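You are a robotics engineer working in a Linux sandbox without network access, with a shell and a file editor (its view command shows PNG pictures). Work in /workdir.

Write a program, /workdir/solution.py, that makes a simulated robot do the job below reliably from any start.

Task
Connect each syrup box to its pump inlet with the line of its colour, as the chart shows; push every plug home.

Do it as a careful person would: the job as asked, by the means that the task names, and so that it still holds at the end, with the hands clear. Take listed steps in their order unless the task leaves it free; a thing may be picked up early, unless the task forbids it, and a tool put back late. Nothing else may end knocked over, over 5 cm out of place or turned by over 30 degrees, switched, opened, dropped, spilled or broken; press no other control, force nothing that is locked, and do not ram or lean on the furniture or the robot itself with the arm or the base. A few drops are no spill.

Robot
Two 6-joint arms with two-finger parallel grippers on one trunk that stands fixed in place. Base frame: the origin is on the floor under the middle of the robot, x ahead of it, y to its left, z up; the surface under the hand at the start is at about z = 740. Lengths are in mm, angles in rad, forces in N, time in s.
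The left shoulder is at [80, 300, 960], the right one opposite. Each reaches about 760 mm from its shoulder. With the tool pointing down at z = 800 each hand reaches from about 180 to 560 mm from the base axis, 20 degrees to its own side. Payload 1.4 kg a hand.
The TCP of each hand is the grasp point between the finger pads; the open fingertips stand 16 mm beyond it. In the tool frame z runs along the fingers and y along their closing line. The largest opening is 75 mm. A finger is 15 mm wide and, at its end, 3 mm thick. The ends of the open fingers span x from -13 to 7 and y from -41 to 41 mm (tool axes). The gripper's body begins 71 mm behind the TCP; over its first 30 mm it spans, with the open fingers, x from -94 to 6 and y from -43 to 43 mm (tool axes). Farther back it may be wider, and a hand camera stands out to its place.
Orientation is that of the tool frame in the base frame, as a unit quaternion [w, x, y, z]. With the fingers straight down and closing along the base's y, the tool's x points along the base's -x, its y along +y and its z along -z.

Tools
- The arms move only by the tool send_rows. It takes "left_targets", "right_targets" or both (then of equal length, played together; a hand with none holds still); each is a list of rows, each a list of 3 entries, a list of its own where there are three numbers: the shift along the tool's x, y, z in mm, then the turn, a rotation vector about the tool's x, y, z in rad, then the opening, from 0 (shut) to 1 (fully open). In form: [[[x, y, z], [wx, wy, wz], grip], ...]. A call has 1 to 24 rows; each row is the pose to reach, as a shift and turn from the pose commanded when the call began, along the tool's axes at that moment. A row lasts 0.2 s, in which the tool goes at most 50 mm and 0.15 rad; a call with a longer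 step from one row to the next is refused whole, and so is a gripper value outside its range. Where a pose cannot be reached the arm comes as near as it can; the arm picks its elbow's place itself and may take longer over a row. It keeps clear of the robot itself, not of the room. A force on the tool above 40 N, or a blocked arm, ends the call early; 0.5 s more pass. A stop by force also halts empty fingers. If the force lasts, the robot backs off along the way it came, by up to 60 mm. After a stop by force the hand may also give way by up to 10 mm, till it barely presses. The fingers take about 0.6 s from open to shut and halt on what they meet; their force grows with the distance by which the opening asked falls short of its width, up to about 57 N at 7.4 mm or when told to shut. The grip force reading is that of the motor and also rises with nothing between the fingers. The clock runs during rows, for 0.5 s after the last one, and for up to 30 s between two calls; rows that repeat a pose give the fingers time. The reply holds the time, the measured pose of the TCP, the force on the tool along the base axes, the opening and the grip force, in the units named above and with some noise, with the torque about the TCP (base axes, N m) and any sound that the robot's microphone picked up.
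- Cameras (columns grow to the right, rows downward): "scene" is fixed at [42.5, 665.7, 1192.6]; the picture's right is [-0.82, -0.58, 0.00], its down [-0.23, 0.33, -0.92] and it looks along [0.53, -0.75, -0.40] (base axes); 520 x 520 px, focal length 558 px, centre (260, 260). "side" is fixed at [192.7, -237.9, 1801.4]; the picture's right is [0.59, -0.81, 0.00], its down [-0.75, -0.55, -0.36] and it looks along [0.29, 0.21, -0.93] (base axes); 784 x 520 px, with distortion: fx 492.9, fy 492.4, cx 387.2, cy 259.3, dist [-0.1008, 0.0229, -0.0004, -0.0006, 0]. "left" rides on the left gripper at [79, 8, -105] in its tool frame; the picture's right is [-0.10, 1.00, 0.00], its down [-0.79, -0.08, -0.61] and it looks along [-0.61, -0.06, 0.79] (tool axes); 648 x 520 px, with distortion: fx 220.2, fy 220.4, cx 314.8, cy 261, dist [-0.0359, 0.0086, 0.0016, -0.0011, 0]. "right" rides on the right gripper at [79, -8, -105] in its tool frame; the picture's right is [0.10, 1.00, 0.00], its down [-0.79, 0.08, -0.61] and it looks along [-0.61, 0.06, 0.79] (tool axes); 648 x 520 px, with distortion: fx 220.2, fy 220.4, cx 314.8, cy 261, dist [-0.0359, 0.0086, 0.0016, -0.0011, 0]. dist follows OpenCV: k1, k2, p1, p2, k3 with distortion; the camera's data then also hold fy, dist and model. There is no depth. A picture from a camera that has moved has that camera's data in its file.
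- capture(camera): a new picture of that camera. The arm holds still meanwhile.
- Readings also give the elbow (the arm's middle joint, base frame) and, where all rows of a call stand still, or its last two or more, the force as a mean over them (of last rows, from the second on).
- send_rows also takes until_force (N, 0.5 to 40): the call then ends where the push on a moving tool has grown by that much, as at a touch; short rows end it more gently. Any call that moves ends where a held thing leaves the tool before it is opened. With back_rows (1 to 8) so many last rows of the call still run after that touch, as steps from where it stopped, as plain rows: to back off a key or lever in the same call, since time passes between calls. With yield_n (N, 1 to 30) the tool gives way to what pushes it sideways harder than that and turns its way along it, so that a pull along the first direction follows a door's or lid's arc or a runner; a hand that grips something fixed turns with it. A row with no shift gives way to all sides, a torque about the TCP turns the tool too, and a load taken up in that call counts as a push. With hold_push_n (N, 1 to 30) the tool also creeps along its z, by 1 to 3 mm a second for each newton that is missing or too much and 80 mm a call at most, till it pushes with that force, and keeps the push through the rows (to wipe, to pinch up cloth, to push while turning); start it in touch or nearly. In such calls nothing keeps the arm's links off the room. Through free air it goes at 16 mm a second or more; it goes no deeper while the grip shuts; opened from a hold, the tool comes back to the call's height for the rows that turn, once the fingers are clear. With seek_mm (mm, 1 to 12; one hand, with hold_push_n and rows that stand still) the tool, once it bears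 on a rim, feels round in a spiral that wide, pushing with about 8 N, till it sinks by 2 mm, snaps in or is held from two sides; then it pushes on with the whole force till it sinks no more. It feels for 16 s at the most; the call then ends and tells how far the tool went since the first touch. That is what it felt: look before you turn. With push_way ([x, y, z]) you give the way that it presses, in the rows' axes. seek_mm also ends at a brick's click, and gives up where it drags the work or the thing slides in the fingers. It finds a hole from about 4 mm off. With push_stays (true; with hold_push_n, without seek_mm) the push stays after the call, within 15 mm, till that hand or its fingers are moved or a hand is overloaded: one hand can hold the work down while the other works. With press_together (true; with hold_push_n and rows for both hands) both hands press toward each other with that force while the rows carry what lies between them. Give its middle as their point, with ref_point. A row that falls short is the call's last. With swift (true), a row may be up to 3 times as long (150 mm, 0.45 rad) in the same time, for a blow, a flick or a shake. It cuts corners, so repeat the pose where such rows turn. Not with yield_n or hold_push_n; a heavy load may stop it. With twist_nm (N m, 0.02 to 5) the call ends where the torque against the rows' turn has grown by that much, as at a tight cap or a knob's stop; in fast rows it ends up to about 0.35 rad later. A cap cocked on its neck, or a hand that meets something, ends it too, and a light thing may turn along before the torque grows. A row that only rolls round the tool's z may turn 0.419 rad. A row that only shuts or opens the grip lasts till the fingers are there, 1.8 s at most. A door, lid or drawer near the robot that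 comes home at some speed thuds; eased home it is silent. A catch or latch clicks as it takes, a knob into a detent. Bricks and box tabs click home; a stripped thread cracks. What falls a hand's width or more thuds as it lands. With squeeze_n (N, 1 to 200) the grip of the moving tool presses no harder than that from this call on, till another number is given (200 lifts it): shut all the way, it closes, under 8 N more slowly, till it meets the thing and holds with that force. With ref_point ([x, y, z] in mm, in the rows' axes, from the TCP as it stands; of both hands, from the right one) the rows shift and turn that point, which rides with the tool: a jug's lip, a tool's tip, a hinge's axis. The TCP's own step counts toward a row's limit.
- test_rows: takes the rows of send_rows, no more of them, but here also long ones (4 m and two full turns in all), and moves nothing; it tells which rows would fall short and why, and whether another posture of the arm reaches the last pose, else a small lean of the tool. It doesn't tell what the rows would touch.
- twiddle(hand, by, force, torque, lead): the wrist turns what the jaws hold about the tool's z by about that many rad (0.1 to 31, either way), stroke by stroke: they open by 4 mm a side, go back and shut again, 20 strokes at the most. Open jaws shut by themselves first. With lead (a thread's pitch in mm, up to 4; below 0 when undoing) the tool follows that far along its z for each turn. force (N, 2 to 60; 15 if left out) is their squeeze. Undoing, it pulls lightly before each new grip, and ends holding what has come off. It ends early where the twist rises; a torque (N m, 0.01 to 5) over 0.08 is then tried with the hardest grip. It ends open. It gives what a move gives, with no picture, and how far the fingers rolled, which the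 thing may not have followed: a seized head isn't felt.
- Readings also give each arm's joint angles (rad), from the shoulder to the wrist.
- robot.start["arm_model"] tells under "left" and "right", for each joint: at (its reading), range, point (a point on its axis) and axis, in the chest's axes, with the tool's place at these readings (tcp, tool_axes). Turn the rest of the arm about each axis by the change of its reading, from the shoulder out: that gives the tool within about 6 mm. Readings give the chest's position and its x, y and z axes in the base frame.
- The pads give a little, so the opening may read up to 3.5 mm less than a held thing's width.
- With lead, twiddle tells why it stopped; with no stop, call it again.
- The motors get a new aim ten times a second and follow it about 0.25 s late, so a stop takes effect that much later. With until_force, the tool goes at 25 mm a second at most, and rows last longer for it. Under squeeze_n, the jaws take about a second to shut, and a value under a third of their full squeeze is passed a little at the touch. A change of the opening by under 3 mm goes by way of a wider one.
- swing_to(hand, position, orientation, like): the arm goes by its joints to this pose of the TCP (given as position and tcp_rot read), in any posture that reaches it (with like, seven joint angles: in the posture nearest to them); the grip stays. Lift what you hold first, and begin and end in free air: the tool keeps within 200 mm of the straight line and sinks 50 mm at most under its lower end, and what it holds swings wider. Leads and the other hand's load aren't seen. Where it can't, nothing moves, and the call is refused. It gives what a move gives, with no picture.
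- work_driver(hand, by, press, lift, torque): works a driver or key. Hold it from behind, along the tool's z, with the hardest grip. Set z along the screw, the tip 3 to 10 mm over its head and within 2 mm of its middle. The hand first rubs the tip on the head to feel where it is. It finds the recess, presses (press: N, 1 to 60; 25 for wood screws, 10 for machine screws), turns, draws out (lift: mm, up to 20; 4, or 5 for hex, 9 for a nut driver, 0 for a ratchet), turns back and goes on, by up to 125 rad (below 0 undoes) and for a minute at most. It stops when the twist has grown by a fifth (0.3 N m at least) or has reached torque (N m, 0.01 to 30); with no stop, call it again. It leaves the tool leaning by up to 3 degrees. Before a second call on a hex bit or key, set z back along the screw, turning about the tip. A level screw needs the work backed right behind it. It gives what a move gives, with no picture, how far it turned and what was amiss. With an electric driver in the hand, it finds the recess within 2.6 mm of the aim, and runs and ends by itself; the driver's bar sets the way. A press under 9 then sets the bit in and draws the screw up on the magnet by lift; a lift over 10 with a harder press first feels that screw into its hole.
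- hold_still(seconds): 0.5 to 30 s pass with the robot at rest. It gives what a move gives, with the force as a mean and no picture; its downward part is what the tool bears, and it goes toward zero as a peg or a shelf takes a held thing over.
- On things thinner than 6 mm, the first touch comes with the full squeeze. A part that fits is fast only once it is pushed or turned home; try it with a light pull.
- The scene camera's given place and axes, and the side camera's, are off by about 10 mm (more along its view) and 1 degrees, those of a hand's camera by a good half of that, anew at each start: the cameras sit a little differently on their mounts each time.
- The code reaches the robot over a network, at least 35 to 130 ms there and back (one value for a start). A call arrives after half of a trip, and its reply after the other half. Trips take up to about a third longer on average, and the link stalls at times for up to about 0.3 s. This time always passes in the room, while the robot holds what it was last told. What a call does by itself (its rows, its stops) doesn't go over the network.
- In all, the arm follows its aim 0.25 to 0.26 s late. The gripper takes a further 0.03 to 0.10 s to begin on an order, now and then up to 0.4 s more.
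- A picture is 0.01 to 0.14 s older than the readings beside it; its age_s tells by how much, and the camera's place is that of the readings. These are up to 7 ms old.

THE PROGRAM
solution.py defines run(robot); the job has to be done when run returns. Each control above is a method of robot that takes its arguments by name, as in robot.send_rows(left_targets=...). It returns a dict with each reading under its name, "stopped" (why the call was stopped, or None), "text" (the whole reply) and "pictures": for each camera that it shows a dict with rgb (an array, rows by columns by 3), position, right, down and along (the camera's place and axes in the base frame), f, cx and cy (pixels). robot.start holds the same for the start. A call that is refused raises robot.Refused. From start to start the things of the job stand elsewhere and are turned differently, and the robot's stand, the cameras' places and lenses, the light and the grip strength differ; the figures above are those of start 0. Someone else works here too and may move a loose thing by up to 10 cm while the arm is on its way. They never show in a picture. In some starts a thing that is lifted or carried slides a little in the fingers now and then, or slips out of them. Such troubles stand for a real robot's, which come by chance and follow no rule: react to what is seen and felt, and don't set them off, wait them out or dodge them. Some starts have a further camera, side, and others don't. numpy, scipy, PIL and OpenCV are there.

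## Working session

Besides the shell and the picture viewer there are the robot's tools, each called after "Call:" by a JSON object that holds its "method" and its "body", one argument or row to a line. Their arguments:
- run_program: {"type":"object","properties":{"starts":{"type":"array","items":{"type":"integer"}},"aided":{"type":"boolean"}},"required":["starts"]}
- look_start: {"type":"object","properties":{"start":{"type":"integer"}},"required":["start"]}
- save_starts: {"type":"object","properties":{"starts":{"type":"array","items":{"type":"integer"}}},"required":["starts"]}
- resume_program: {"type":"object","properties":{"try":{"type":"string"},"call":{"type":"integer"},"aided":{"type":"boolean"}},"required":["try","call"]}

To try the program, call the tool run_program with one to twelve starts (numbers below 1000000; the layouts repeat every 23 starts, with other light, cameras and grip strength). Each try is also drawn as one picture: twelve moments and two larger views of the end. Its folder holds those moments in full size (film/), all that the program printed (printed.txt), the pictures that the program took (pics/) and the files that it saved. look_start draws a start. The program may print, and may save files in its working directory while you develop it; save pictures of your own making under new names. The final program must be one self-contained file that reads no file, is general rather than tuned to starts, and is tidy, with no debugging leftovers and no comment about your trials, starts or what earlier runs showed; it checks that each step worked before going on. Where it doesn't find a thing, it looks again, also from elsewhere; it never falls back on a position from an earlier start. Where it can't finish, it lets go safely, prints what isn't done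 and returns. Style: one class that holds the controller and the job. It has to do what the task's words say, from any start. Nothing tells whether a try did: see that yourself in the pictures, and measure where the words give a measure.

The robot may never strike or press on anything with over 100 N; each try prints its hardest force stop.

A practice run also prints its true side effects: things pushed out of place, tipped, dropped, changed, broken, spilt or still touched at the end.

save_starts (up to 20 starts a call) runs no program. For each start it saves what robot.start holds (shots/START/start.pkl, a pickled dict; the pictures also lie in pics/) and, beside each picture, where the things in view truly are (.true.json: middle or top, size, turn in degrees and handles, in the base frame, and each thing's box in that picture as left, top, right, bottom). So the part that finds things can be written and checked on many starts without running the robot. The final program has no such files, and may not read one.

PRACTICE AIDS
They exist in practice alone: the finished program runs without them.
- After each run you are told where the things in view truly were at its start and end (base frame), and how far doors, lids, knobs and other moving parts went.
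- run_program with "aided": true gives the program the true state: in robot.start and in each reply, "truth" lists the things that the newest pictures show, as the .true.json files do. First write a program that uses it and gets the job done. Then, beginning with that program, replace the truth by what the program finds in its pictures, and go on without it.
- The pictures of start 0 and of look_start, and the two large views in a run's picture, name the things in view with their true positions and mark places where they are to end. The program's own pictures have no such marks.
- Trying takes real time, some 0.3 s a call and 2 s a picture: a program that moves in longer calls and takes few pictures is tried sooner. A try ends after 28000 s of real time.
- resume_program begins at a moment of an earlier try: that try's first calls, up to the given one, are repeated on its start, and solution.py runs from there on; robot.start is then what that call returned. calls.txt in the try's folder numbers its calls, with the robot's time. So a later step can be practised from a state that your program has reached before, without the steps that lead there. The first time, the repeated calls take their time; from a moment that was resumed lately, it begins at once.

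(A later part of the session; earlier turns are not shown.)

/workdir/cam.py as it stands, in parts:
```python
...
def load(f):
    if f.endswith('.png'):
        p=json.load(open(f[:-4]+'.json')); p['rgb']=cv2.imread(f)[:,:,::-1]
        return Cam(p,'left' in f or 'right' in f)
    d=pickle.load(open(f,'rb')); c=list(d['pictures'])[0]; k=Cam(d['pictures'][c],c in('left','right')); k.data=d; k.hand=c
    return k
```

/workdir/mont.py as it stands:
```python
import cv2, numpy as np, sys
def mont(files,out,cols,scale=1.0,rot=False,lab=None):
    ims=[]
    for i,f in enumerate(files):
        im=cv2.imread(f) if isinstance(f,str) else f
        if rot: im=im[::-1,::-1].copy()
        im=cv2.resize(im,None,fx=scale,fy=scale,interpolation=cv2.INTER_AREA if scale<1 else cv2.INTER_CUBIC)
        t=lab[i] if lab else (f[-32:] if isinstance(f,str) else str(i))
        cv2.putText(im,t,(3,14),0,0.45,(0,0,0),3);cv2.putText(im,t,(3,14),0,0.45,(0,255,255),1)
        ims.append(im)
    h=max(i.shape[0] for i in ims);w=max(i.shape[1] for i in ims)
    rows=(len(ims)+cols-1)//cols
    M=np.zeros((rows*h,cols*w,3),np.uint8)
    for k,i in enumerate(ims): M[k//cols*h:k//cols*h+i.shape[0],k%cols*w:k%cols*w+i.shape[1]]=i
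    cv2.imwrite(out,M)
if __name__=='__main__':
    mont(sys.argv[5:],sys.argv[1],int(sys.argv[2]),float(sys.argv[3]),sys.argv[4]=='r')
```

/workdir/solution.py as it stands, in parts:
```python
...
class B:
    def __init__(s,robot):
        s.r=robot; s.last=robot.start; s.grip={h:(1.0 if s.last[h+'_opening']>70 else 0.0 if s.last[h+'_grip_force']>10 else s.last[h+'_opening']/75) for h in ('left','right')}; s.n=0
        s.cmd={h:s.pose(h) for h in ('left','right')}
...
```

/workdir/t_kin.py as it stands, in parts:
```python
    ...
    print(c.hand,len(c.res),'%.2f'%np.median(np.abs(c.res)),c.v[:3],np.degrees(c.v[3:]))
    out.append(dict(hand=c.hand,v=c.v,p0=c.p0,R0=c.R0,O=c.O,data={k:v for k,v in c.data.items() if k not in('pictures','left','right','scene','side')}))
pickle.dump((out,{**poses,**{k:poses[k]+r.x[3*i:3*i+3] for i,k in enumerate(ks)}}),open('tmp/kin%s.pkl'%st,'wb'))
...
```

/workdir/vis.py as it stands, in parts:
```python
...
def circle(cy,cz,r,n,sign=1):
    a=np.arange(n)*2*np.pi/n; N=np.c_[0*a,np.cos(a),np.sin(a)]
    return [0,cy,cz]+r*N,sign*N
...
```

```bash
cd /workdir && mkdir -p parts && cat > parts/0head.py <<'E'
"""Connects each syrup box to its pump inlet with the line of its colour.

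Lengths are in mm, angles in rad. A pose is a pair (position, rotation matrix).
"Read" poses are those that the motors report; all others are corrected by a
calibration that the hand cameras keep up against the fronts of boxes and pump.
"""
import itertools
from types import SimpleNamespace as Record

import cv2
import numpy as np
from scipy.optimize import linear_sum_assignment
from scipy.spatial.transform import Rotation

DEG = np.pi / 180
X, Y, Z = np.eye(3)
SIDES = {"left": 1, "right": -1}
JOINTS = [0, 1, 3, 4, 5, 6]
DEAD_BAND = np.array([0.006, 0.014, 0.014, 0.022, 0.020, 0.018])

# Hue, its tolerance and the least saturation of each line and label.
COLOURS = {"red": (3, 11, 0.5), "yellow": (48, 8, 0.55), "blue": (223, 18, 0.42),
           "orange": (23, 6.5, 0.5), "green": (116, 28, 0.36)}
FRONTS = [*COLOURS, "pump"]

TABLE = 740.0
SOCKET_HEIGHT = 45.0
INLET_PITCH = 46.0
BOX_SIZE = np.array([150.0, 110.0, 135.0])
PUMP_SIZE = np.array([150.0, 250.0, 120.0])

# A plug, measured along its axis from the middle of its coloured barrel.
BARREL_RADIUS = 9.0
BARREL_END = 15.0
NOZZLE_END = 31.0
FERRULE_END = -27.0
LINE_LENGTH = 550.0

# The hand leans back by TILT to keep its body off the boxes; TIP is then its lowest point.
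TILT = 40 * DEG
TIP = np.array([5.7, 0.0, 16.0])


class SyrupLines:
    def __init__(self, robot):
        self.robot = robot
        self.reading = dict(robot.start)
        self.arms = {name: self.make_arm(name, 13 * i) for i, name in enumerate(SIDES)}
        # The calibration holds, for each arm, joint offsets, shoulder sag and camera
        # mount, and then x, y and turn of each front.
        arm = [0.01, 0.02, 0.02, 0.04, 0.04, 0.06, 0.02, 7, 7, 7, 0.01, 0.01, 0.01]
        self.state = np.zeros(26 + 3 * len(FRONTS))
        self.spread = np.diag(np.square(2 * arm + [50, 50, 0.2] * len(FRONTS)))
        self.slots = {name: slice(26 + 3 * i, 29 + 3 * i) for i, name in enumerate(FRONTS)}
        self.found = set()

E
cat > parts/1motion.py <<'E'
    # ---------------------------------------------------------------- geometry

    @staticmethod
    def turn(vector):
        return cv2.Rodrigues(np.asarray(vector, float))[0]

    @staticmethod
    def turn_of(matrix):
        return Rotation.from_matrix(matrix).as_rotvec()

    @staticmethod
    def unit(vectors):
        return vectors / (np.linalg.norm(vectors, axis=-1, keepdims=True) + 1e-12)

    @staticmethod
    def level(heading):
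        return np.array([np.cos(heading), np.sin(heading), 0.0])

    @staticmethod
    def heading_of(axis):
        return np.arctan2(axis[1], axis[0])

    def attitude(self, heading, tilt, lean=0.0):
        """Tool axes: fingers down, camera looking along heading, leaning back and aside."""
        return (self.turn(heading * Z) @ self.turn(lean * X) @ self.turn(-tilt * Y)
                @ np.diag([-1.0, 1.0, -1.0]))

    def make_arm(self, name, first):
        start = self.robot.start
        model = start["arm_model"][name]
        chest, axes = np.array(start["chest position"]), np.array(start["chest axes"])
        tool = Rotation.from_matrix((np.array(model["tool_axes"]) @ axes).T).as_matrix()
        picture = start["pictures"][name]
        upright = np.c_[picture["right"], picture["down"], picture["along"]] * [-1, -1, 1]
        arm = Record(
            name=name, side=SIDES[name], slot=slice(first, first + 13),
            zero=np.array(model["at"])[JOINTS], limits=np.array(model["range"])[JOINTS].T,
            points=chest + np.array(model["point"])[JOINTS] @ axes,
            axes=self.unit(np.array(model["axis"])[JOINTS] @ axes),
            tool=(chest + np.array(model["tcp"]) @ axes, tool),
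            lead=np.array([-DEAD_BAND, DEAD_BAND]), slack=np.zeros(6),
            opening=min(start[name + "_opening"], 75.0))
        arm.camera = ((picture["position"] - arm.tool[0]) @ tool,
                      Rotation.from_matrix(tool.T @ upright).as_matrix())
        arm.joints = self.inverse(arm, self.read_pose(arm), arm.zero)[0]
        arm.aim = arm.joints.copy()
        return arm

    def forward(self, arm, joints):
        """The tool's position and axes, and a point on and the direction of each joint axis."""
        turn, shift, points, axes = np.eye(3), np.zeros(3), [], []
        for point, axis, angle in zip(arm.points, arm.axes, joints - arm.zero):
            points.append(turn @ point + shift)
            axes.append(turn @ axis)
            turn = turn @ self.turn(axis * angle)
            shift = points[-1] - turn @ point
        return turn @ arm.tool[0] + shift, turn @ arm.tool[1], np.array(points), np.array(axes)

    def inverse(self, arm, pose, joints=(0, 0.9, 1.6, 0.3, 1.57, 0)):
        """Joint angles for a pose, without regard to their ends, and whether they reach it."""
        joints = np.array(joints, float)
        for _ in range(30):
            position, turn, points, axes = self.forward(arm, joints)
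            error = np.r_[(pose[0] - position) / 200, self.turn_of(pose[1] @ turn.T)]
            if error @ error < 1e-9:
                return joints, True
            rates = np.c_[np.cross(axes, position - points) / 200, axes]
            step = np.linalg.solve(rates @ rates.T + 1e-3 * np.eye(6), rates @ error)
            joints += step * min(1.0, 0.5 / np.abs(step).max())
        return joints, False

    def read_pose(self, arm):
        w, x, y, z = self.reading[arm.name + "_tcp_rot"]
        return (np.array(self.reading[arm.name + "_position"], float),
                Rotation.from_quat([x, y, z, w]).as_matrix())

    def reach_of(self, arm, joints):
        """How far out the wrist is, from about -1 to 1: the shoulder sags with it."""
        points = self.forward(arm, joints)[2]
        return np.linalg.norm((points[3] - points[1])[:2]) / 200 - 1.5

    def offsets(self, arm, joints):
        """True joint angles less read ones."""
        own = self.state[arm.slot]
        return own[:6] + arm.slack + np.eye(6)[1] * own[6] * self.reach_of(arm, joints)

    def pose(self, arm):
        return self.forward(arm, arm.joints + self.offsets(arm, arm.joints))[:2]

    def joints_for(self, arm, pose, margin=0.0):
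        """The joint readings at which the tool has this pose, or None if there are none."""
        joints, reached = self.inverse(arm, pose)
        joints -= self.offsets(arm, joints)
        low, high = arm.limits
        stretched = joints[2] < 0.35 + 2 * margin
        if not reached or stretched or min(*(joints - low), *(high - joints)) < 0.035 + margin:
            return None
        return joints

    # ------------------------------------------------------------------ motion

    def note(self, reply):
        self.reading.update(reply)
        for arm in self.arms.values():
            joints = np.array(self.reading[arm.name + "_joint angles"])[JOINTS]
            arm.joints = self.inverse(arm, self.read_pose(arm), joints)[0]

    def send(self, arm, aims, **options):
        """Plays joint aims as rows, one each; False if the robot stopped on the way."""
        aims = np.clip(aims, arm.limits[0] + 0.004, arm.limits[1] - 0.004)
        for first in range(0, len(aims), 24):
            origin, axes = self.forward(arm, arm.aim)[:2]
            rows = []
            for aim in aims[first:first + 24]:
                position, turn = self.forward(arm, aim)[:2]
                rows.append([((position - origin) @ axes).tolist(),
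                             self.turn_of(axes.T @ turn).tolist(), arm.opening / 75])
            self.note(self.robot.send_rows(**{arm.name + "_targets": rows}, **options))
            arm.aim = aim
            if self.reading["stopped"]:
                self.rest(arm)
                return False
        return True

    def rest(self, arm):
        """Commands the pose where the arm is, so that the commanded pose is known."""
        arm.aim = arm.joints.copy()
        try:
            self.note(self.robot.swing_to(
                hand=arm.name, position=self.reading[arm.name + "_position"],
                orientation=self.reading[arm.name + "_tcp_rot"],
                like=self.reading[arm.name + "_joint angles"]))
        except self.robot.Refused:
            pass

    def steps(self, arm, start, goal, pace):
        """Joint aims from start to goal that move the tool by at most pace each."""
        probes = [self.forward(arm, joints) for joints in np.linspace(start, goal, 7)]
        count = max(max(np.linalg.norm(b[0] - a[0]) / pace,
                        np.linalg.norm(self.turn_of(a[1].T @ b[1])) / min(0.13, pace / 120))
                    for a, b in zip(probes, probes[1:]))
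        return list(np.linspace(start, goal, int(6 * count) + 2)[1:])

    def drive(self, arm, way, pace=35.0):
        """Goes through joint readings, leading each joint by what its friction holds back."""
        aims, before = [arm.aim], arm.joints
        for previous, goal in zip([before, *way], way):
            change = goal - previous
            lead = np.where(change > 0, arm.lead[1], arm.lead[0])
            aim = np.where(np.abs(change) > 0.0007, goal + lead, aims[-1])
            aims += self.steps(arm, aims[-1], aim, pace)
        return self.send(arm, aims[1:] + aims[-1:])

    def settle(self, arm, goal, within, tries=6):
        """Corrects a free arm until it reads the goal, learning each joint's friction."""
        target = self.forward(arm, goal)[0]
        for _ in range(tries):
            before = arm.joints
            if (np.linalg.norm(self.read_pose(arm)[0] - target) < within
                    and np.abs(goal - before).max() < 0.012 * within):
                break
            if not self.drive(arm, [goal], 10.0):
                return False
            self.learn_friction(arm, before, goal)
        return True

    @staticmethod
    def learn_friction(arm, before, goal):
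        for j in np.flatnonzero(np.abs(goal - before) > 0.0007):
            way = 1 if goal[j] > before[j] else -1
            stuck = (arm.joints[j] - before[j]) * way < 0.0004
            missing = goal[j] - arm.joints[j]
            arm.lead[(way + 1) // 2, j] += missing + (0.0015 * way if stuck else 0)
        arm.lead = np.clip(arm.lead, np.outer([-1, 1], DEAD_BAND) - 0.025,
                           np.outer([-1, 1], DEAD_BAND) + 0.025)

    def move(self, arm, *poses, pace=35.0, within=None):
        """Goes through poses; False if one is out of reach or the arm was stopped."""
        way = [self.joints_for(arm, pose) for pose in poses]
        if any(joints is None for joints in way):
            return False
        before = ([arm.joints] + way)[-2]
        if not self.drive(arm, way, pace):
            return False
        if within is None:
            return True
        self.learn_friction(arm, before, way[-1])
        return self.settle(arm, way[-1], within)

    def grip(self, arm, opening):
        """Sets the fingers' opening and gives the one that they reach."""
        arm.opening = opening
        self.send(arm, [arm.aim] * 2)
        return self.reading[arm.name + "_opening"]

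E
cat > parts/2vision.py <<'E'
    # ---------------------------------------------------------------- pictures

    def snap(self, arm):
        """A new picture from a hand camera, turned upright, with its colour maps."""
        picture = self.robot.capture(camera=arm.name)["pictures"][arm.name]
        rgb = np.asarray(picture["rgb"])[::-1, ::-1].astype(np.float32)
        size = np.array(rgb.shape[1::-1])
        view = Record(
            arm=arm, joints=arm.joints, opening=self.reading[arm.name + "_opening"], rgb=rgb,
            size=size, focal=np.array([picture["f"], picture.get("fy", picture["f"])]),
            centre=size - 1 - np.array([picture["cx"], picture["cy"]]),
            lens=np.array(picture.get("dist", np.zeros(5))) * [1, 1, -1, -1, 1],
            maps=self.colour_maps(rgb))
        self.place_camera(view)
        view.hand = self.hand_mask(view)
        return view

    @staticmethod
    def colour_maps(rgb):
        """How well each pixel fits each colour, from 0 to 1."""
        def above(excess, blur):
            return np.clip(excess / blur + 0.5, 0, 1)

        smooth = cv2.GaussianBlur(rgb, (0, 0), 0.6)
        hue, saturation, value = cv2.split(cv2.cvtColor(smooth, cv2.COLOR_RGB2HSV))
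        maps = {}
        for colour, (middle, tolerance, least) in COLOURS.items():
            if colour == "orange":  # towards the hue of cardboard it has to be purer
                least = np.clip(least + 0.06 * (hue - 25), least, 0.8)
            maps[colour] = (above(tolerance - np.abs((hue - middle + 180) % 360 - 180), 3)
                            * above(saturation - least, 0.1) * above(value - 30, 15))
        near = np.ones((9, 9))
        grey = maps["grey"] = smooth.min(axis=2)
        maps["white"] = above(0.38 - saturation, 0.12)
        maps["bright"] = above(grey / (cv2.dilate(grey, near) + 1) - 0.7, 0.3)
        maps["dark"] = above(0.68 - value / (cv2.dilate(value, near) + 1), 0.3)
        return maps

    def place_camera(self, view):
        arm = view.arm
        mount = self.state[arm.slot][7:]
        position, turn, view.pivots, view.hinges = self.forward(
            arm, view.joints + self.offsets(arm, view.joints))
        view.tool = position, turn
        view.eye = position + turn @ (arm.camera[0] + mount[:3])
        view.axes = turn @ self.turn(mount[3:]) @ arm.camera[1]

    @staticmethod
    def project(view, points):
        """Pixels of points; those out of sight fall outside the picture."""
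        local = (points - view.eye) @ view.axes
        depth = np.maximum(local[..., 2], 0.4 * np.hypot(local[..., 0], local[..., 1]) + 1e-6)
        x, y = local[..., 0] / depth, local[..., 1] / depth
        k1, k2, p1, p2, k3 = view.lens
        r = x * x + y * y
        gain = 1 + r * (k1 + r * (k2 + r * k3))
        bent = np.stack([x * gain + 2 * p1 * x * y + p2 * (r + 2 * x * x),
                         y * gain + 2 * p2 * x * y + p1 * (r + 2 * y * y)], -1)
        return bent * view.focal + view.centre

    @staticmethod
    def rays(view, pixels):
        bent = (np.reshape(pixels, (-1, 1, 2)) - view.centre) / view.focal
        flat = cv2.undistortPoints(bent, np.eye(3), view.lens).reshape(-1, 2)
        return np.c_[flat, np.ones(len(flat))] @ view.axes.T

    def on_level(self, view, pixels, height):
        rays = self.rays(view, pixels)
        return view.eye + rays * (height - view.eye[2]) / np.minimum(rays[:, 2:], -1e-3)

    @staticmethod
    def sample(image, pixels, outside=0.0):
        shape = pixels.shape[:-1]
        values = cv2.remap(image, pixels.reshape(shape[0], -1, 2).astype(np.float32), None,
                           cv2.INTER_LINEAR, borderValue=(outside,) * 3)
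        return values.reshape(shape + image.shape[2:])

    @staticmethod
    def finger_outline(opening, side):
        """A finger's outer edge, its end and its inner front edge, in the tool frame."""
        lines = ([(5.7, 2.8, 15), (5.7, 7.55, -11.5), (5.7, 20.4, -42)],
                 [(5.2, 0.4, 16), (5.2, 1.4, 16)],
                 [(-16.1, 0.2, 5), (-50.4, 2.2, -35)])
        return [(np.array(line) + Y * opening / 2) * [1, side, 1] for line in lines]

    def hand_mask(self, view):
        """The pixels that the camera's own gripper covers."""
        mask = np.zeros(view.rgb.shape[:2], np.float32)
        parts = [np.array(list(itertools.product((-90, 8), (-46, 46), (-62, -190))), float)]
        for side in (1, -1):
            root = np.array([(8, 31, -62), (8, 31, -78), (8, 2, -62), (-90, 2, -71),
                             (-90, 28, -71), (5.7, 0, 16), (-8, 0, 13), (5.7, 7.5, -11.5)])
            root = (root + Y * view.opening / 2) * [1, side, 1]
            outer, end, inner = self.finger_outline(view.opening, side)
            parts += [root, np.vstack([outer[:2], end, inner])]
        for part in parts:
            pixels = self.project(view, view.tool[0] + part @ view.tool[1].T)
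            cv2.fillConvexPoly(mask, cv2.convexHull(np.rint(pixels).astype(np.int32)), 1.0)
        return cv2.dilate(mask, np.ones((5, 5)))

    def in_sight(self, view, points):
        return self.sample(view.hand, self.project(view, points), 1.0) < 0.5

    def find_edges(self, view, inside, points, along, outward, reach):
        """Looks across a model outline for the place where the map called inside ends.

        Gives the pixels found, the outline's normals in the picture, and which are sure.
        """
        pixels = self.project(view, points)
        normals = self.unit((self.project(view, points + 0.1 * along) - pixels)[:, ::-1] * [1, -1])
        out = self.project(view, points + 0.1 * outward) - pixels
        normals *= np.sign(np.sum(out * normals, axis=1, keepdims=True))
        steps = np.arange(-reach - 2, reach + 2.01, 0.5)
        across = pixels[:, None] + steps[:, None] * normals[:, None]
        rgb, member = self.sample(view.rgb, across), self.sample(view.maps[inside], across)
        slope = np.linalg.norm(rgb[:, 4:] + rgb[:, 3:-1] - rgb[:, 1:-3] - rgb[:, :-4], axis=2) / 2
        before, middle, after = slope[:, 1:-3], slope[:, 2:-2], slope[:, 3:-1]
        drop = (member[:, :-8] - member[:, 8:]) * (middle >= np.maximum(before, after))
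        score = drop * np.sqrt(middle) * np.exp(-0.5 * (steps[4:-4] / reach) ** 2)
        best = np.arange(len(points)), score.argmax(axis=1)
        bend = np.minimum(before - 2 * middle + after, -1e-6)[best]
        shift = steps[4:-4][best[1]] + 0.25 * np.clip((before - after)[best] / bend, -1, 1)
        found = pixels + shift[:, None] * normals
        framed = np.all((found > 3) & (found < view.size - 4), axis=1)
        return found, normals, framed & (drop[best] > 0.4) & (middle[best] > 7)

    def misfit(self, view, points, found, normals):
        """Distances from found edges in pixels, and their change with the points' places."""
        probes = self.project(view, points + 0.01 * np.array([0 * X, X, Y, Z])[:, None])
        distances = np.sum((probes - found) * normals, axis=2)
        return distances[0], (distances[1:] - distances[0]).T / 0.01

    # ------------------------------------------------------------- calibration

    def front(self, name):
        """The foot of a front's middle, and its axes: x leads into the box or pump."""
        x, y, heading = self.state[self.slots[name]]
        return np.array([x, y, TABLE]), self.turn(heading * Z)

    def socket(self, name, index=2):
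        """A socket's mouth and the way into it; the pump's count from the left."""
        foot, axes = self.front(name)
        return foot + axes @ [0, INLET_PITCH * (2 - index), SOCKET_HEIGHT], axes[:, 0]

    @staticmethod
    def front_outline(name):
        """Rings and label of a front in its own axes: (map, points, outward directions)."""
        angles = np.arange(24) * np.pi / 12
        spokes = np.c_[0 * angles, np.cos(angles), np.sin(angles)]
        if name == "pump":
            rings = [12 * spokes + [0, INLET_PITCH * i, SOCKET_HEIGHT] for i in range(-2, 3)]
            return [("bright", np.vstack(rings), np.vstack([spokes] * 5))]
        label = np.vstack([np.linspace((0, -50, 128.3), (0, 50, 128.3), 20),
                           np.linspace((0, -50, 90.4), (0, 50, 90.4), 20),
                           np.linspace((0, 54.3, 95), (0, 54.3, 124), 8),
                           np.linspace((0, -54.3, 95), (0, -54.3, 124), 8)])
        return [("white", 14.4 * spokes + SOCKET_HEIGHT * Z, spokes),
                (name, label, np.repeat([Z, -Z, Y, -Y], [20, 20, 8, 8], axis=0))]

    def match_front(self, view, name, reach):
        foot, axes = self.front(name)
        rows, expected = [np.zeros((0, 7))], 0
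        for inside, local, outward in self.front_outline(name):
            points = foot + local @ axes.T
            shown = self.in_sight(view, points) & (np.linalg.norm(points - view.eye, axis=1) < 750)
            shown &= self.unit(points - view.eye) @ axes[:, 0] > 0.25
            if shown.any():
                found, normals, sure = self.find_edges(
                    view, inside, points, np.cross(outward, X) @ axes.T, outward @ axes.T, reach)
                rows.append(np.c_[local, found, normals][sure & shown])
                expected += shown.sum()
        return Record(name=name, rows=np.vstack(rows), expected=expected)

    def match_fingers(self, view, reach):
        position, turn = view.tool
        rows = []
        for side in (1, -1):
            lines = self.finger_outline(view.opening, side)
            for line, outward, count in zip(lines, (side * Y, Z, -side * Y), (14, 3, 14)):
                for a, b in zip(line, line[1:]):
                    local = np.linspace(a, b, count)
                    found, normals, sure = self.find_edges(
                        view, "dark", position + local @ turn.T, turn @ self.unit(b - a),
                        turn @ outward, reach)
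                    rows.append(np.c_[local, found, normals][sure])
        return Record(name="fingers", rows=np.vstack(rows), expected=90)

    def equations(self, view, match):
        """A match's misfit and its change with the calibration and the joints' slack."""
        origin, axes = view.tool if match.name == "fingers" else self.front(match.name)
        points = origin + match.rows[:, :3] @ axes.T
        misfit, rates = self.misfit(view, points, match.rows[:, 3:5], match.rows[:, 5:])
        table = np.zeros((len(points), len(self.state) + 6))
        own = table[:, view.arm.slot]
        own[:, 7:10] = -rates @ view.tool[1]
        own[:, 10:] = np.cross(rates, points - view.eye) @ view.tool[1]
        if match.name != "fingers":
            for j in range(6):
                own[:, j] = np.cross(rates, points - view.pivots[j]) @ view.hinges[j]
            own[:, 6] = own[:, 1] * self.reach_of(view.arm, view.joints)
            table[:, -6:] = own[:, :6]
            table[:, self.slots[match.name]] = np.c_[rates[:, :2],
                                                     np.cross(points - origin, rates)[:, 2]]
        return misfit, table

    def adjust(self, view, rounds):
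        """One robust Kalman update of the calibration from a picture.

        Each round is a function that matches the model anew and the misfit to allow in it.
        Gives the names of the matches that fit in the end, and of those that do not.
        """
        arm, count = view.arm, len(self.state)
        prior = np.r_[self.state, np.zeros(6)]
        stiffness = np.zeros((count + 6, count + 6))
        stiffness[:count, :count] = np.linalg.inv(self.spread)
        stiffness[count:, count:] = np.diag(np.array([2.5, 1.5, 2, 4, 4, 4]) ** -2 * 1e6)
        for matcher, allowed in rounds:
            matches = [match for match in matcher() if match.expected]
            for _ in range(2):
                now = np.r_[self.state, arm.slack]
                normal, pull = stiffness.copy(), stiffness @ (prior - now)
                for match in matches:
                    match.misfit, table = self.equations(view, match)
                    weighted = table.T / (1 + (match.misfit / allowed) ** 2) ** 2 / 0.4 ** 2
                    normal += weighted @ table
                    pull -= weighted @ match.misfit
                now += np.linalg.solve(normal, pull)
                self.state, arm.slack = now[:count], now[count:]
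                self.place_camera(view)
        self.spread = np.linalg.inv(normal)[:count, :count]
        good = {m.name for m in matches if np.sum(np.abs(m.misfit) < 0.5) > 0.5 * m.expected}
        return good, {m.name for m in matches} - good

    def calibrate_mount(self, view):
        """Finds how the camera sits on its gripper from the open fingers in its picture."""
        saved = self.state.copy(), self.spread
        outlines = [self.finger_outline(view.opening, side) for side in (1, -1)]
        inner, outer = [], []
        for side, (edge, end, front) in zip((1, -1), outlines):
            for line, outward in ((edge[:2], side * Y), (edge[1:], side * Y), (front, -side * Y)):
                inner += list(np.linspace(*line, 8) - 1.5 * outward)
                outer += list(np.linspace(*line, 8) + 2.5 * outward)
        shifts = np.array(list(itertools.product(np.arange(-18, 18.1, 1.5), repeat=3)))
        shade = np.log(view.rgb.max(axis=2) + 10)
        dark, light = (self.sample(shade, self.project(
            view, view.tool[0] + (np.array(points) - shifts[:, None]) @ view.tool[1].T))
            for points in (inner, outer))
        self.state[view.arm.slot][7:10] += shifts[np.clip(light - dark, -0.5, 0.5).sum(1).argmax()]
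        self.place_camera(view)
        good, _ = self.adjust(view, [(lambda r=r: [self.match_fingers(view, r)], r / 2)
                                     for r in (4, 3, 2)])
        if not good:
            self.state, self.spread = saved
        self.place_camera(view)
        view.hand = self.hand_mask(view)
        return bool(good)

    def find_rings(self, view):
        """Pixels of the sockets seen from above: {front: [(index, pixel), ...]}."""
        grey = np.log(view.maps["grey"] + 10)
        pit = cv2.GaussianBlur(grey, (0, 0), 3.0) - cv2.GaussianBlur(grey, (0, 0), 1.2)
        peaks = (pit == cv2.dilate(pit, np.ones((7, 7)))) & (pit > 0.08) & (view.hand == 0)
        pixels = np.argwhere(peaks)[:, ::-1].astype(float)
        centres = self.on_level(view, pixels, TABLE + SOCKET_HEIGHT)
        spokes = self.front_outline("pump")[0][2][:24]

        def around(image, offsets):
            return self.sample(image, self.project(view, centres[:, None] + offsets))

        ring = np.percentile(around(grey, 8.5 * spokes), 15, axis=1)
        beyond = np.percentile(around(grey, 18.5 * spokes), 70, axis=1)
        ringed = (ring > beyond + 0.2) & (ring > self.sample(grey, pixels) + 0.15)
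        ringed &= np.linalg.norm(centres - view.eye, axis=1) < 750
        label = np.array(list(itertools.product([0], range(-40, 41, 10), range(48, 82, 4))))
        rings = {}
        for colour in COLOURS:
            share = around(view.maps[colour], label).mean(axis=1) * ringed
            if share.max() > 0.3:
                rings[colour] = [(2, pixels[share.argmax()])]
        others = np.flatnonzero(ringed)
        for first, last in itertools.permutations(others, 2):
            span = centres[first] - centres[last]
            if abs(span[1] / (4 * INLET_PITCH) - 1) < 0.25 and abs(span[0]) < 80:
                row = np.linspace(centres[first], centres[last], 5)
                gaps = np.linalg.norm(row[:, None] - centres[others], axis=2)
                if gaps.min(axis=1).max() < 8:
                    rings["pump"] = list(enumerate(pixels[others[gaps.argmin(axis=1)]]))
        return rings

    def loosen(self, name, shift, turn):
        """Allows for a front having moved by about that much."""
        self.spread = self.spread.copy()
        self.spread[self.slots[name], self.slots[name]] += np.diag([shift, shift, turn]) ** 2

    def register(self, view, search=False):
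        """Fits the calibration to the fronts in a picture; gives those that were seen.

        With search, fronts that are new or have moved are looked for in all the picture.
        """
        rings = self.find_rings(view) if search else {}
        names = self.found | set(rings)
        saved = self.state, self.spread, view.arm.slack
        while True:
            self.state, self.spread, view.arm.slack = saved[0].copy(), *saved[1:]
            self.place_camera(view)
            anchors = [self.anchor(view, name, rings[name]) for name in rings if name in names]
            rounds = [(lambda: anchors, 100.0)] * (2 if anchors else 0)
            rounds += [(lambda r=r: [self.match_front(view, name, r) for name in sorted(names)],
                        r / 2) for r in (6, 4, 2.5, 1.5)]
            good, bad = self.adjust(view, rounds)
            if not bad:
                self.found |= good
                return good
            names -= bad

    def anchor(self, view, name, rings):
        """A match of a front's ring centres; the front is put there if it was far off."""
        pixels = np.array([pixel for _, pixel in rings])
        place = self.on_level(view, pixels, TABLE + SOCKET_HEIGHT).mean(axis=0)
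        doubt = 500 * np.sqrt(np.trace(self.spread[view.arm.slot, view.arm.slot][:6, :6]))
        if name not in self.found or np.linalg.norm(place - self.socket(name)[0]) > 4 + doubt:
            self.state[self.slots[name]] = place[0], place[1], 0.0
            self.loosen(name, 50, 0.2)
        rows = [[0, INLET_PITCH * (2 - index), SOCKET_HEIGHT, *pixel, *normal]
                for index, pixel in rings for normal in np.eye(2)]
        return Record(name=name, rows=np.array(rows), expected=len(rows))

    def look(self, arm, search=False):
        view = self.snap(arm)
        view.seen = self.register(view, search)
        return view

E
cat > parts/3plugs.py <<'E'
    # ------------------------------------------------------------------- plugs

    def barrel_outline(self, view, centre, axis):
        """Points of a barrel's silhouette, with the directions along and out of it."""
        sight = view.eye - centre
        ahead = sight @ axis
        up = self.unit(sight - ahead * axis)
        aside = np.cross(axis, up)
        graze = np.arccos(min(BARREL_RADIUS / max(sight @ up, 1e-6), 1.0))
        angles = (np.arange(40) - 19.5) * np.pi / 20
        spokes = np.outer(np.cos(angles), up) + np.outer(np.sin(angles), aside)
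        facing = np.abs(angles) < graze
        rows = []
        for end in (1, -1):
            lid_shown = end * ahead > BARREL_END
            for spoke in spokes[facing != lid_shown]:
                rows.append([end * BARREL_END * axis + BARREL_RADIUS * spoke,
                             np.cross(axis, spoke), spoke + end * axis])
        for side in (1, -1):
            spoke = np.cos(graze) * up + side * np.sin(graze) * aside
            for along in np.linspace(2 - BARREL_END, BARREL_END - 2, 9):
                rows.append([along * axis + BARREL_RADIUS * spoke, axis, spoke])
        points, along, outward = np.transpose(rows, (1, 0, 2))
        return centre + points, along, outward

    def barrel_shown(self, view, centre, axis, points):
        """Which outline points neither the fingers nor the plug's thin ends cover."""
        position, turn = view.tool
        free = self.in_sight(view, points) | ((points - position) @ turn[:, 0] > TIP[0] + 1)
        rays = self.unit(points - view.eye)
        toward = np.sign((view.eye - centre) @ axis)
        for along in (17, 21, 25, 29):
            spot = centre + toward * along * axis - view.eye
            free &= np.linalg.norm(np.cross(rays, spot), axis=1) > 6.2
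        return free

    def fit_plug(self, view, colour, centre, axis, doubt):
        """Fits a plug's barrel to a picture, from a guess.

        doubt tells how far the guess may be off: along the axis, aside and upward,
        then in heading and in pitch. The result's fit is the share of the outline seen.
        """
        aside = self.unit(np.cross(Z, axis))
        frame = np.array([axis, aside, np.cross(axis, aside)])
        change, stiffness = np.zeros(5), np.diag(np.array(doubt, float) ** -2)
        plug = Record(colour=colour, centre=centre, axis=axis)
        for reach in (6, 5, 4, 3, 2, 1.5, 1.5):
            points, along, outward = self.barrel_outline(view, plug.centre, plug.axis)
            found, normals, sure = self.find_edges(view, colour, points, along, outward, reach)
            shown = self.barrel_shown(view, plug.centre, plug.axis, points)
            misfit, rates = self.misfit(view, points, found, normals)
            rates = rates @ frame.T
            table = np.c_[rates, rates[:, 1:] * ((points - plug.centre) @ plug.axis)[:, None]]
            table[:, 3:] -= rates[:, :1] * ((points - plug.centre) @ frame[1:].T)
            weighted = table.T * (sure & shown) / (1 + (2 * misfit / reach) ** 2) ** 2 / 0.4 ** 2
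            change -= np.linalg.solve(weighted @ table + stiffness,
                                      weighted @ misfit + stiffness @ change)
            plug.centre = centre + change[:3] @ frame
            plug.axis = self.unit(axis + change[3:] @ frame[1:])
        plug.fit = np.sum(sure & shown & (np.abs(misfit) < 0.7)) / max(shown.sum(), 20)
        return plug

E
cat > dev.py <<'E'


# ======================= development harness =======================
import pickle, time, traceback
np.set_printoptions(precision=2, suppress=True, linewidth=220)
_LOG = open("log.txt", "w")
def log(*a):
    print(*a, file=_LOG, flush=True)
class Rec:
    def __init__(s, robot):
        s.r = robot; s.start = robot.start; s.Refused = robot.Refused; s.n = 0; s.truth = robot.start.get("truth"); s.job = None
        s.f = open("calls.pkl", "wb"); pickle.dump(robot.start, s.f)
    def __getattr__(s, k):
        fn = getattr(s.r, k)
        def g(**kw):
            try: r = fn(**kw)
            except s.Refused as e:
                log("REFUSED", k, e); raise
            s.n += 1
            if r.get("truth"): s.truth = r["truth"]
            if r.get("stopped"): log("#%d STOPPED" % s.n, r["stopped"])
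            for line in r["text"].split("\n"):
                if not line.startswith(("clock", "left_", "right_", "chest", "taken", "left joints", "right joints", "truth")): log("#%d   ~" % s.n, line[:200])
            d = {a: b for a, b in r.items() if a not in ("pictures", "text", "left", "right", "scene", "side")}
            if k == "capture":
                p = dict(r["pictures"][kw["camera"]]); p["rgb"] = cv2.imencode(".png", p["rgb"])[1]; d["pic"] = p
                d["job"] = pickle.dumps({a: b for a, b in vars(s.job).items() if a not in ("robot", "views", "ground") and not callable(b)})
            pickle.dump((s.n, k, kw, d), s.f); s.f.flush()
            return r
        return g
E
cat > replay.py <<'E'
import pickle, numpy as np, cv2, glob, types, sys
np.set_printoptions(precision=2, suppress=True, linewidth=220)
from mont import mont
def source(): return ''.join(open(f).read() for f in sorted(glob.glob('/workdir/parts/*.py')))
S=types.ModuleType('S'); S.log=print; exec(compile(source(),'src','exec'),S.__dict__)
class Fake:
    class Refused(Exception): pass
    n=0
    def capture(s,camera): return {'pictures':{camera:s.pic}}
def calls(run):
    f=open(glob.glob('/workdir/runs/%s/calls.pkl'%run)[0],'rb'); start=pickle.load(f); C={}
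    while True:
        try: n,k,kw,d=pickle.load(f)
        except EOFError: break
        C[n]=(k,kw,d)
    return start,C
def at(start,C,n,job=None):
    k,kw,d=C[n]; st=pickle.loads(d['job'])
    if job is None:
        r=Fake(); r.start=start; job=S.SyrupLines(r); vars(job).update(st)
    else:
        job.reading=st['reading']
        for h in job.arms: job.arms[h].joints=st['arms'][h].joints
    p=dict(d['pic']); p['rgb']=cv2.imdecode(p['rgb'],1); job.robot.pic=p; job.robot.truth=d.get('truth')
    return job,job.arms[kw['camera']]
def pic(C,n):
    k,kw,d=C[n]; im=cv2.imdecode(d['pic']['rgb'],1)[:,:,::-1]
    return (im[::-1,::-1] if kw['camera'] in('left','right') else im).copy()
def caps(C): return [n for n in C if C[n][0]=='capture']
def show(v,*sets,sc=2,crop=None,mask=False):
    im=cv2.resize(v.rgb[:,:,::-1].astype('u1'),None,fx=sc,fy=sc,interpolation=cv2.INTER_CUBIC)
    if mask: im[cv2.Canny(cv2.resize((v.hand*255).astype('u1'),None,fx=sc,fy=sc),50,100)>0]=(0,255,0)
    for pts,col in zip(sets,[(255,0,255),(255,255,0),(0,255,255)]):
        pts=np.array(pts)
        if len(pts)==0: continue
        if pts.shape[-1]==3: pts=S.SyrupLines.project(v,pts)
        for q in pts: cv2.circle(im,tuple((((q+.5)*sc-.5)*16).astype(int)),12,col,-1,cv2.LINE_AA,4)
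    if crop: im=im[crop[1]*sc:crop[3]*sc,crop[0]*sc:crop[2]*sc].copy()
    return im
def fronts(job): return np.vstack([job.front(n)[0]+o[1]@job.front(n)[1].T for n in job.found for o in job.front_outline(n)])
if __name__=='__main__':
    start,C=calls(sys.argv[1]); cs=caps(C); a,b=int(sys.argv[2]),int(sys.argv[3]); cs=[n for n in cs if a<=n<=b]
    crop=len(sys.argv)>4
    mont([pic(C,n)[170:400,200:460].copy() if crop else pic(C,n) for n in cs],'tmp/a.jpg',4 if len(cs)>6 or crop else 3,(1.5 if crop else 0.65 if len(cs)>6 else 0.8),lab=['%d %s'%(n,C[n][1]['camera']) for n in cs])
E
cat > mk.sh <<'E'
#!/bin/bash
cd /workdir; cat parts/*.py dev.py $1 > solution.py; python3 -m py_compile solution.py
E
chmod +x mk.sh
cat > e1.py <<'E'
def survey(j):
    for arm in j.arms.values():
        j.rest(arm)
        log('rest',(arm.aim-arm.joints)*1000)
    for arm in j.arms.values():
        j.move(arm,(np.array([300,arm.side*230,1010.]),j.attitude(-arm.side*10*DEG,15*DEG)))
    for arm in j.arms.values():
        v=j.snap(arm); log('mount',j.calibrate_mount(v),j.state[arm.slot][7:]); log(j.register(v,True))
    for arm in j.arms.values():
        for x,y,z,hd,t,l in [(340,300,930,-50,30,0),(340,200,920,45,25,0),(380,220,860,0,40,0),(300,230,1010,-10,15,0)]:
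            j.move(arm,(np.array([x,arm.side*y,z*1.]),j.attitude(arm.side*hd*DEG,t*DEG,arm.side*l*DEG)))
            if z<1000: v=j.look(arm,z>900); log(j.robot.n,v.seen,j.state[arm.slot]*([57.3]*7+[1]*3+[57.3]*3),arm.slack*1000)
    log(j.state[26:].reshape(6,3)*[1,1,57.3])
def run(robot):
    r=Rec(robot); j=r.job=SyrupLines(r)
    survey(j)
    arm=j.arms['left']
    od=j.drive
    def drive(arm,way,pace=35.):
        ok=od(arm,way,pace); log('  #%d'%r.n,'err',j.read_pose(arm)[0]-j.forward(arm,way[-1])[0],((arm.joints-way[-1])*1000).round(1),((arm.aim-arm.joints)*1000).round(1)); return ok
    j.drive=drive
    for d in [(0,0,0),(30,0,-20),(31,2,-21),(31,0,-19),(33,1,-19)]:
        log(d); j.move(arm,(np.array([420,290,830.])+d,j.attitude(0,TILT)),within=0.4)
    c=np.array([445,273,749.]); a=j.level(89*DEG)
    j.grip(arm,34)
    def gp(c,a,up):
        R=j.attitude(j.heading_of(a),TILT); return (np.r_[c[:2],TABLE+up]-5*a-R@TIP,R)
    for up in (80,30,12):
        j.move(arm,gp(c,a,up),within=1.0,pace=25)
        v=j.look(arm); p=j.fit_plug(v,'green',np.r_[c[:2],749],j.level(j.heading_of(a)),[8,8,1.5,.2,.03]); c,a=p.centre,p.axis
        log(r.n,up,v.seen,vars(p),arm.slack*1000)
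    for up in (4,2,0,-2):
        j.move(arm,gp(c,a,up),pace=5); P,R=j.pose(arm); log(up,P+R@TIP,j.reading['left_force'])
    log(j.grip(arm,0),j.reading['left_grip_force'])
    def held():
        v=j.look(arm); P,R=v.tool; p=j.fit_plug(v,'green',P+R@hc,R@ha,[4,1,3,.03,.1]); log(r.n,'held',(p.centre-P)@R,p.axis@R,p.fit,v.seen,j.reading['left_opening'],p.centre,p.axis,[t for t in r.truth if t['name']=='green plug'])
    P,R=j.pose(arm); hc,ha=(c-P)@R,a@R; log(hc,ha)
    held()
    j.move(arm,gp(c,a,50),pace=15); held()
    j.move(arm,gp(np.array([450,290,0]),X,45),pace=15); held()
    r.capture(camera='side')
E
./mk.sh e1.py
```

```text
(no output)
```

Call:
{"method": "run_program", "body": {
  "starts": [0],
  "aided": true
}}

```text
start 0: the program ran to its end; ended at 100 s after 85 calls; force stops 0; side effects: syrup line green a is still touched; picture: runs/004_start0/film.png
truly, at the start (base frame, mm): red line middle [415.0, -178.0, 744.0]; red plug middle [417.0, 124.0, 749.0], turned 179.0 degrees; red plug middle [415.0, -480.0, 749.0], turned 0.0 degrees; yellow line middle [448.0, -157.0, 747.0]; yellow plug middle [480.0, 135.0, 749.0], turned -13.0 degrees; yellow plug middle [472.0, -451.0, 749.0], turned -180.0 degrees; blue line middle [329.0, -71.0, 744.0]; blue plug middle [328.0, 231.0, 749.0], turned 8.0 degrees; blue plug middle [330.0, -373.0, 749.0], turned 3.0 degrees; orange line middle [494.0, -58.0, 744.0]; orange plug middle [497.0, 243.0, 749.0], turned 2.0 degrees; orange plug middle [463.0, -357.0, 749.0], turned -26.0 degrees; green line middle [480.0, -22.0, 745.0]; green plug middle [445.0, 275.0, 749.0], turned -1.0 degrees; green plug middle [512.0, -319.0, 749.0], turned -174.0 degrees; cola syrup box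 middle [600.0, 290.0, 807.0], turned -90.0 degrees
truly, at the end (base frame, mm): red line middle [415.0, -178.0, 744.0]; red plug middle [415.0, 124.0, 749.0], turned 1.0 degrees; red plug middle [415.0, -480.0, 749.0], turned 0.0 degrees; yellow line middle [449.0, -153.0, 746.0]; yellow plug middle [477.0, 142.0, 749.0], turned -24.0 degrees; yellow plug middle [472.0, -451.0, 749.0], turned -180.0 degrees; blue line middle [329.0, -71.0, 744.0]; blue plug middle [328.0, 231.0, 749.0], turned 8.0 degrees; blue plug middle [330.0, -373.0, 749.0], turned 3.0 degrees; orange line middle [493.0, -58.0, 744.0]; orange plug middle [497.0, 244.0, 749.0], turned 176.0 degrees; orange plug middle [462.0, -357.0, 749.0], turned -22.0 degrees; green line middle [432.0, 45.0, 756.0]; green plug middle [441.0, 290.0, 788.0], turned -93.0 degrees; green plug middle [508.0, -245.0, 749.0], turned -170.0 degrees; cola syrup box middle [600.0, 290.0, 807.0], turned -90.0 degrees
```

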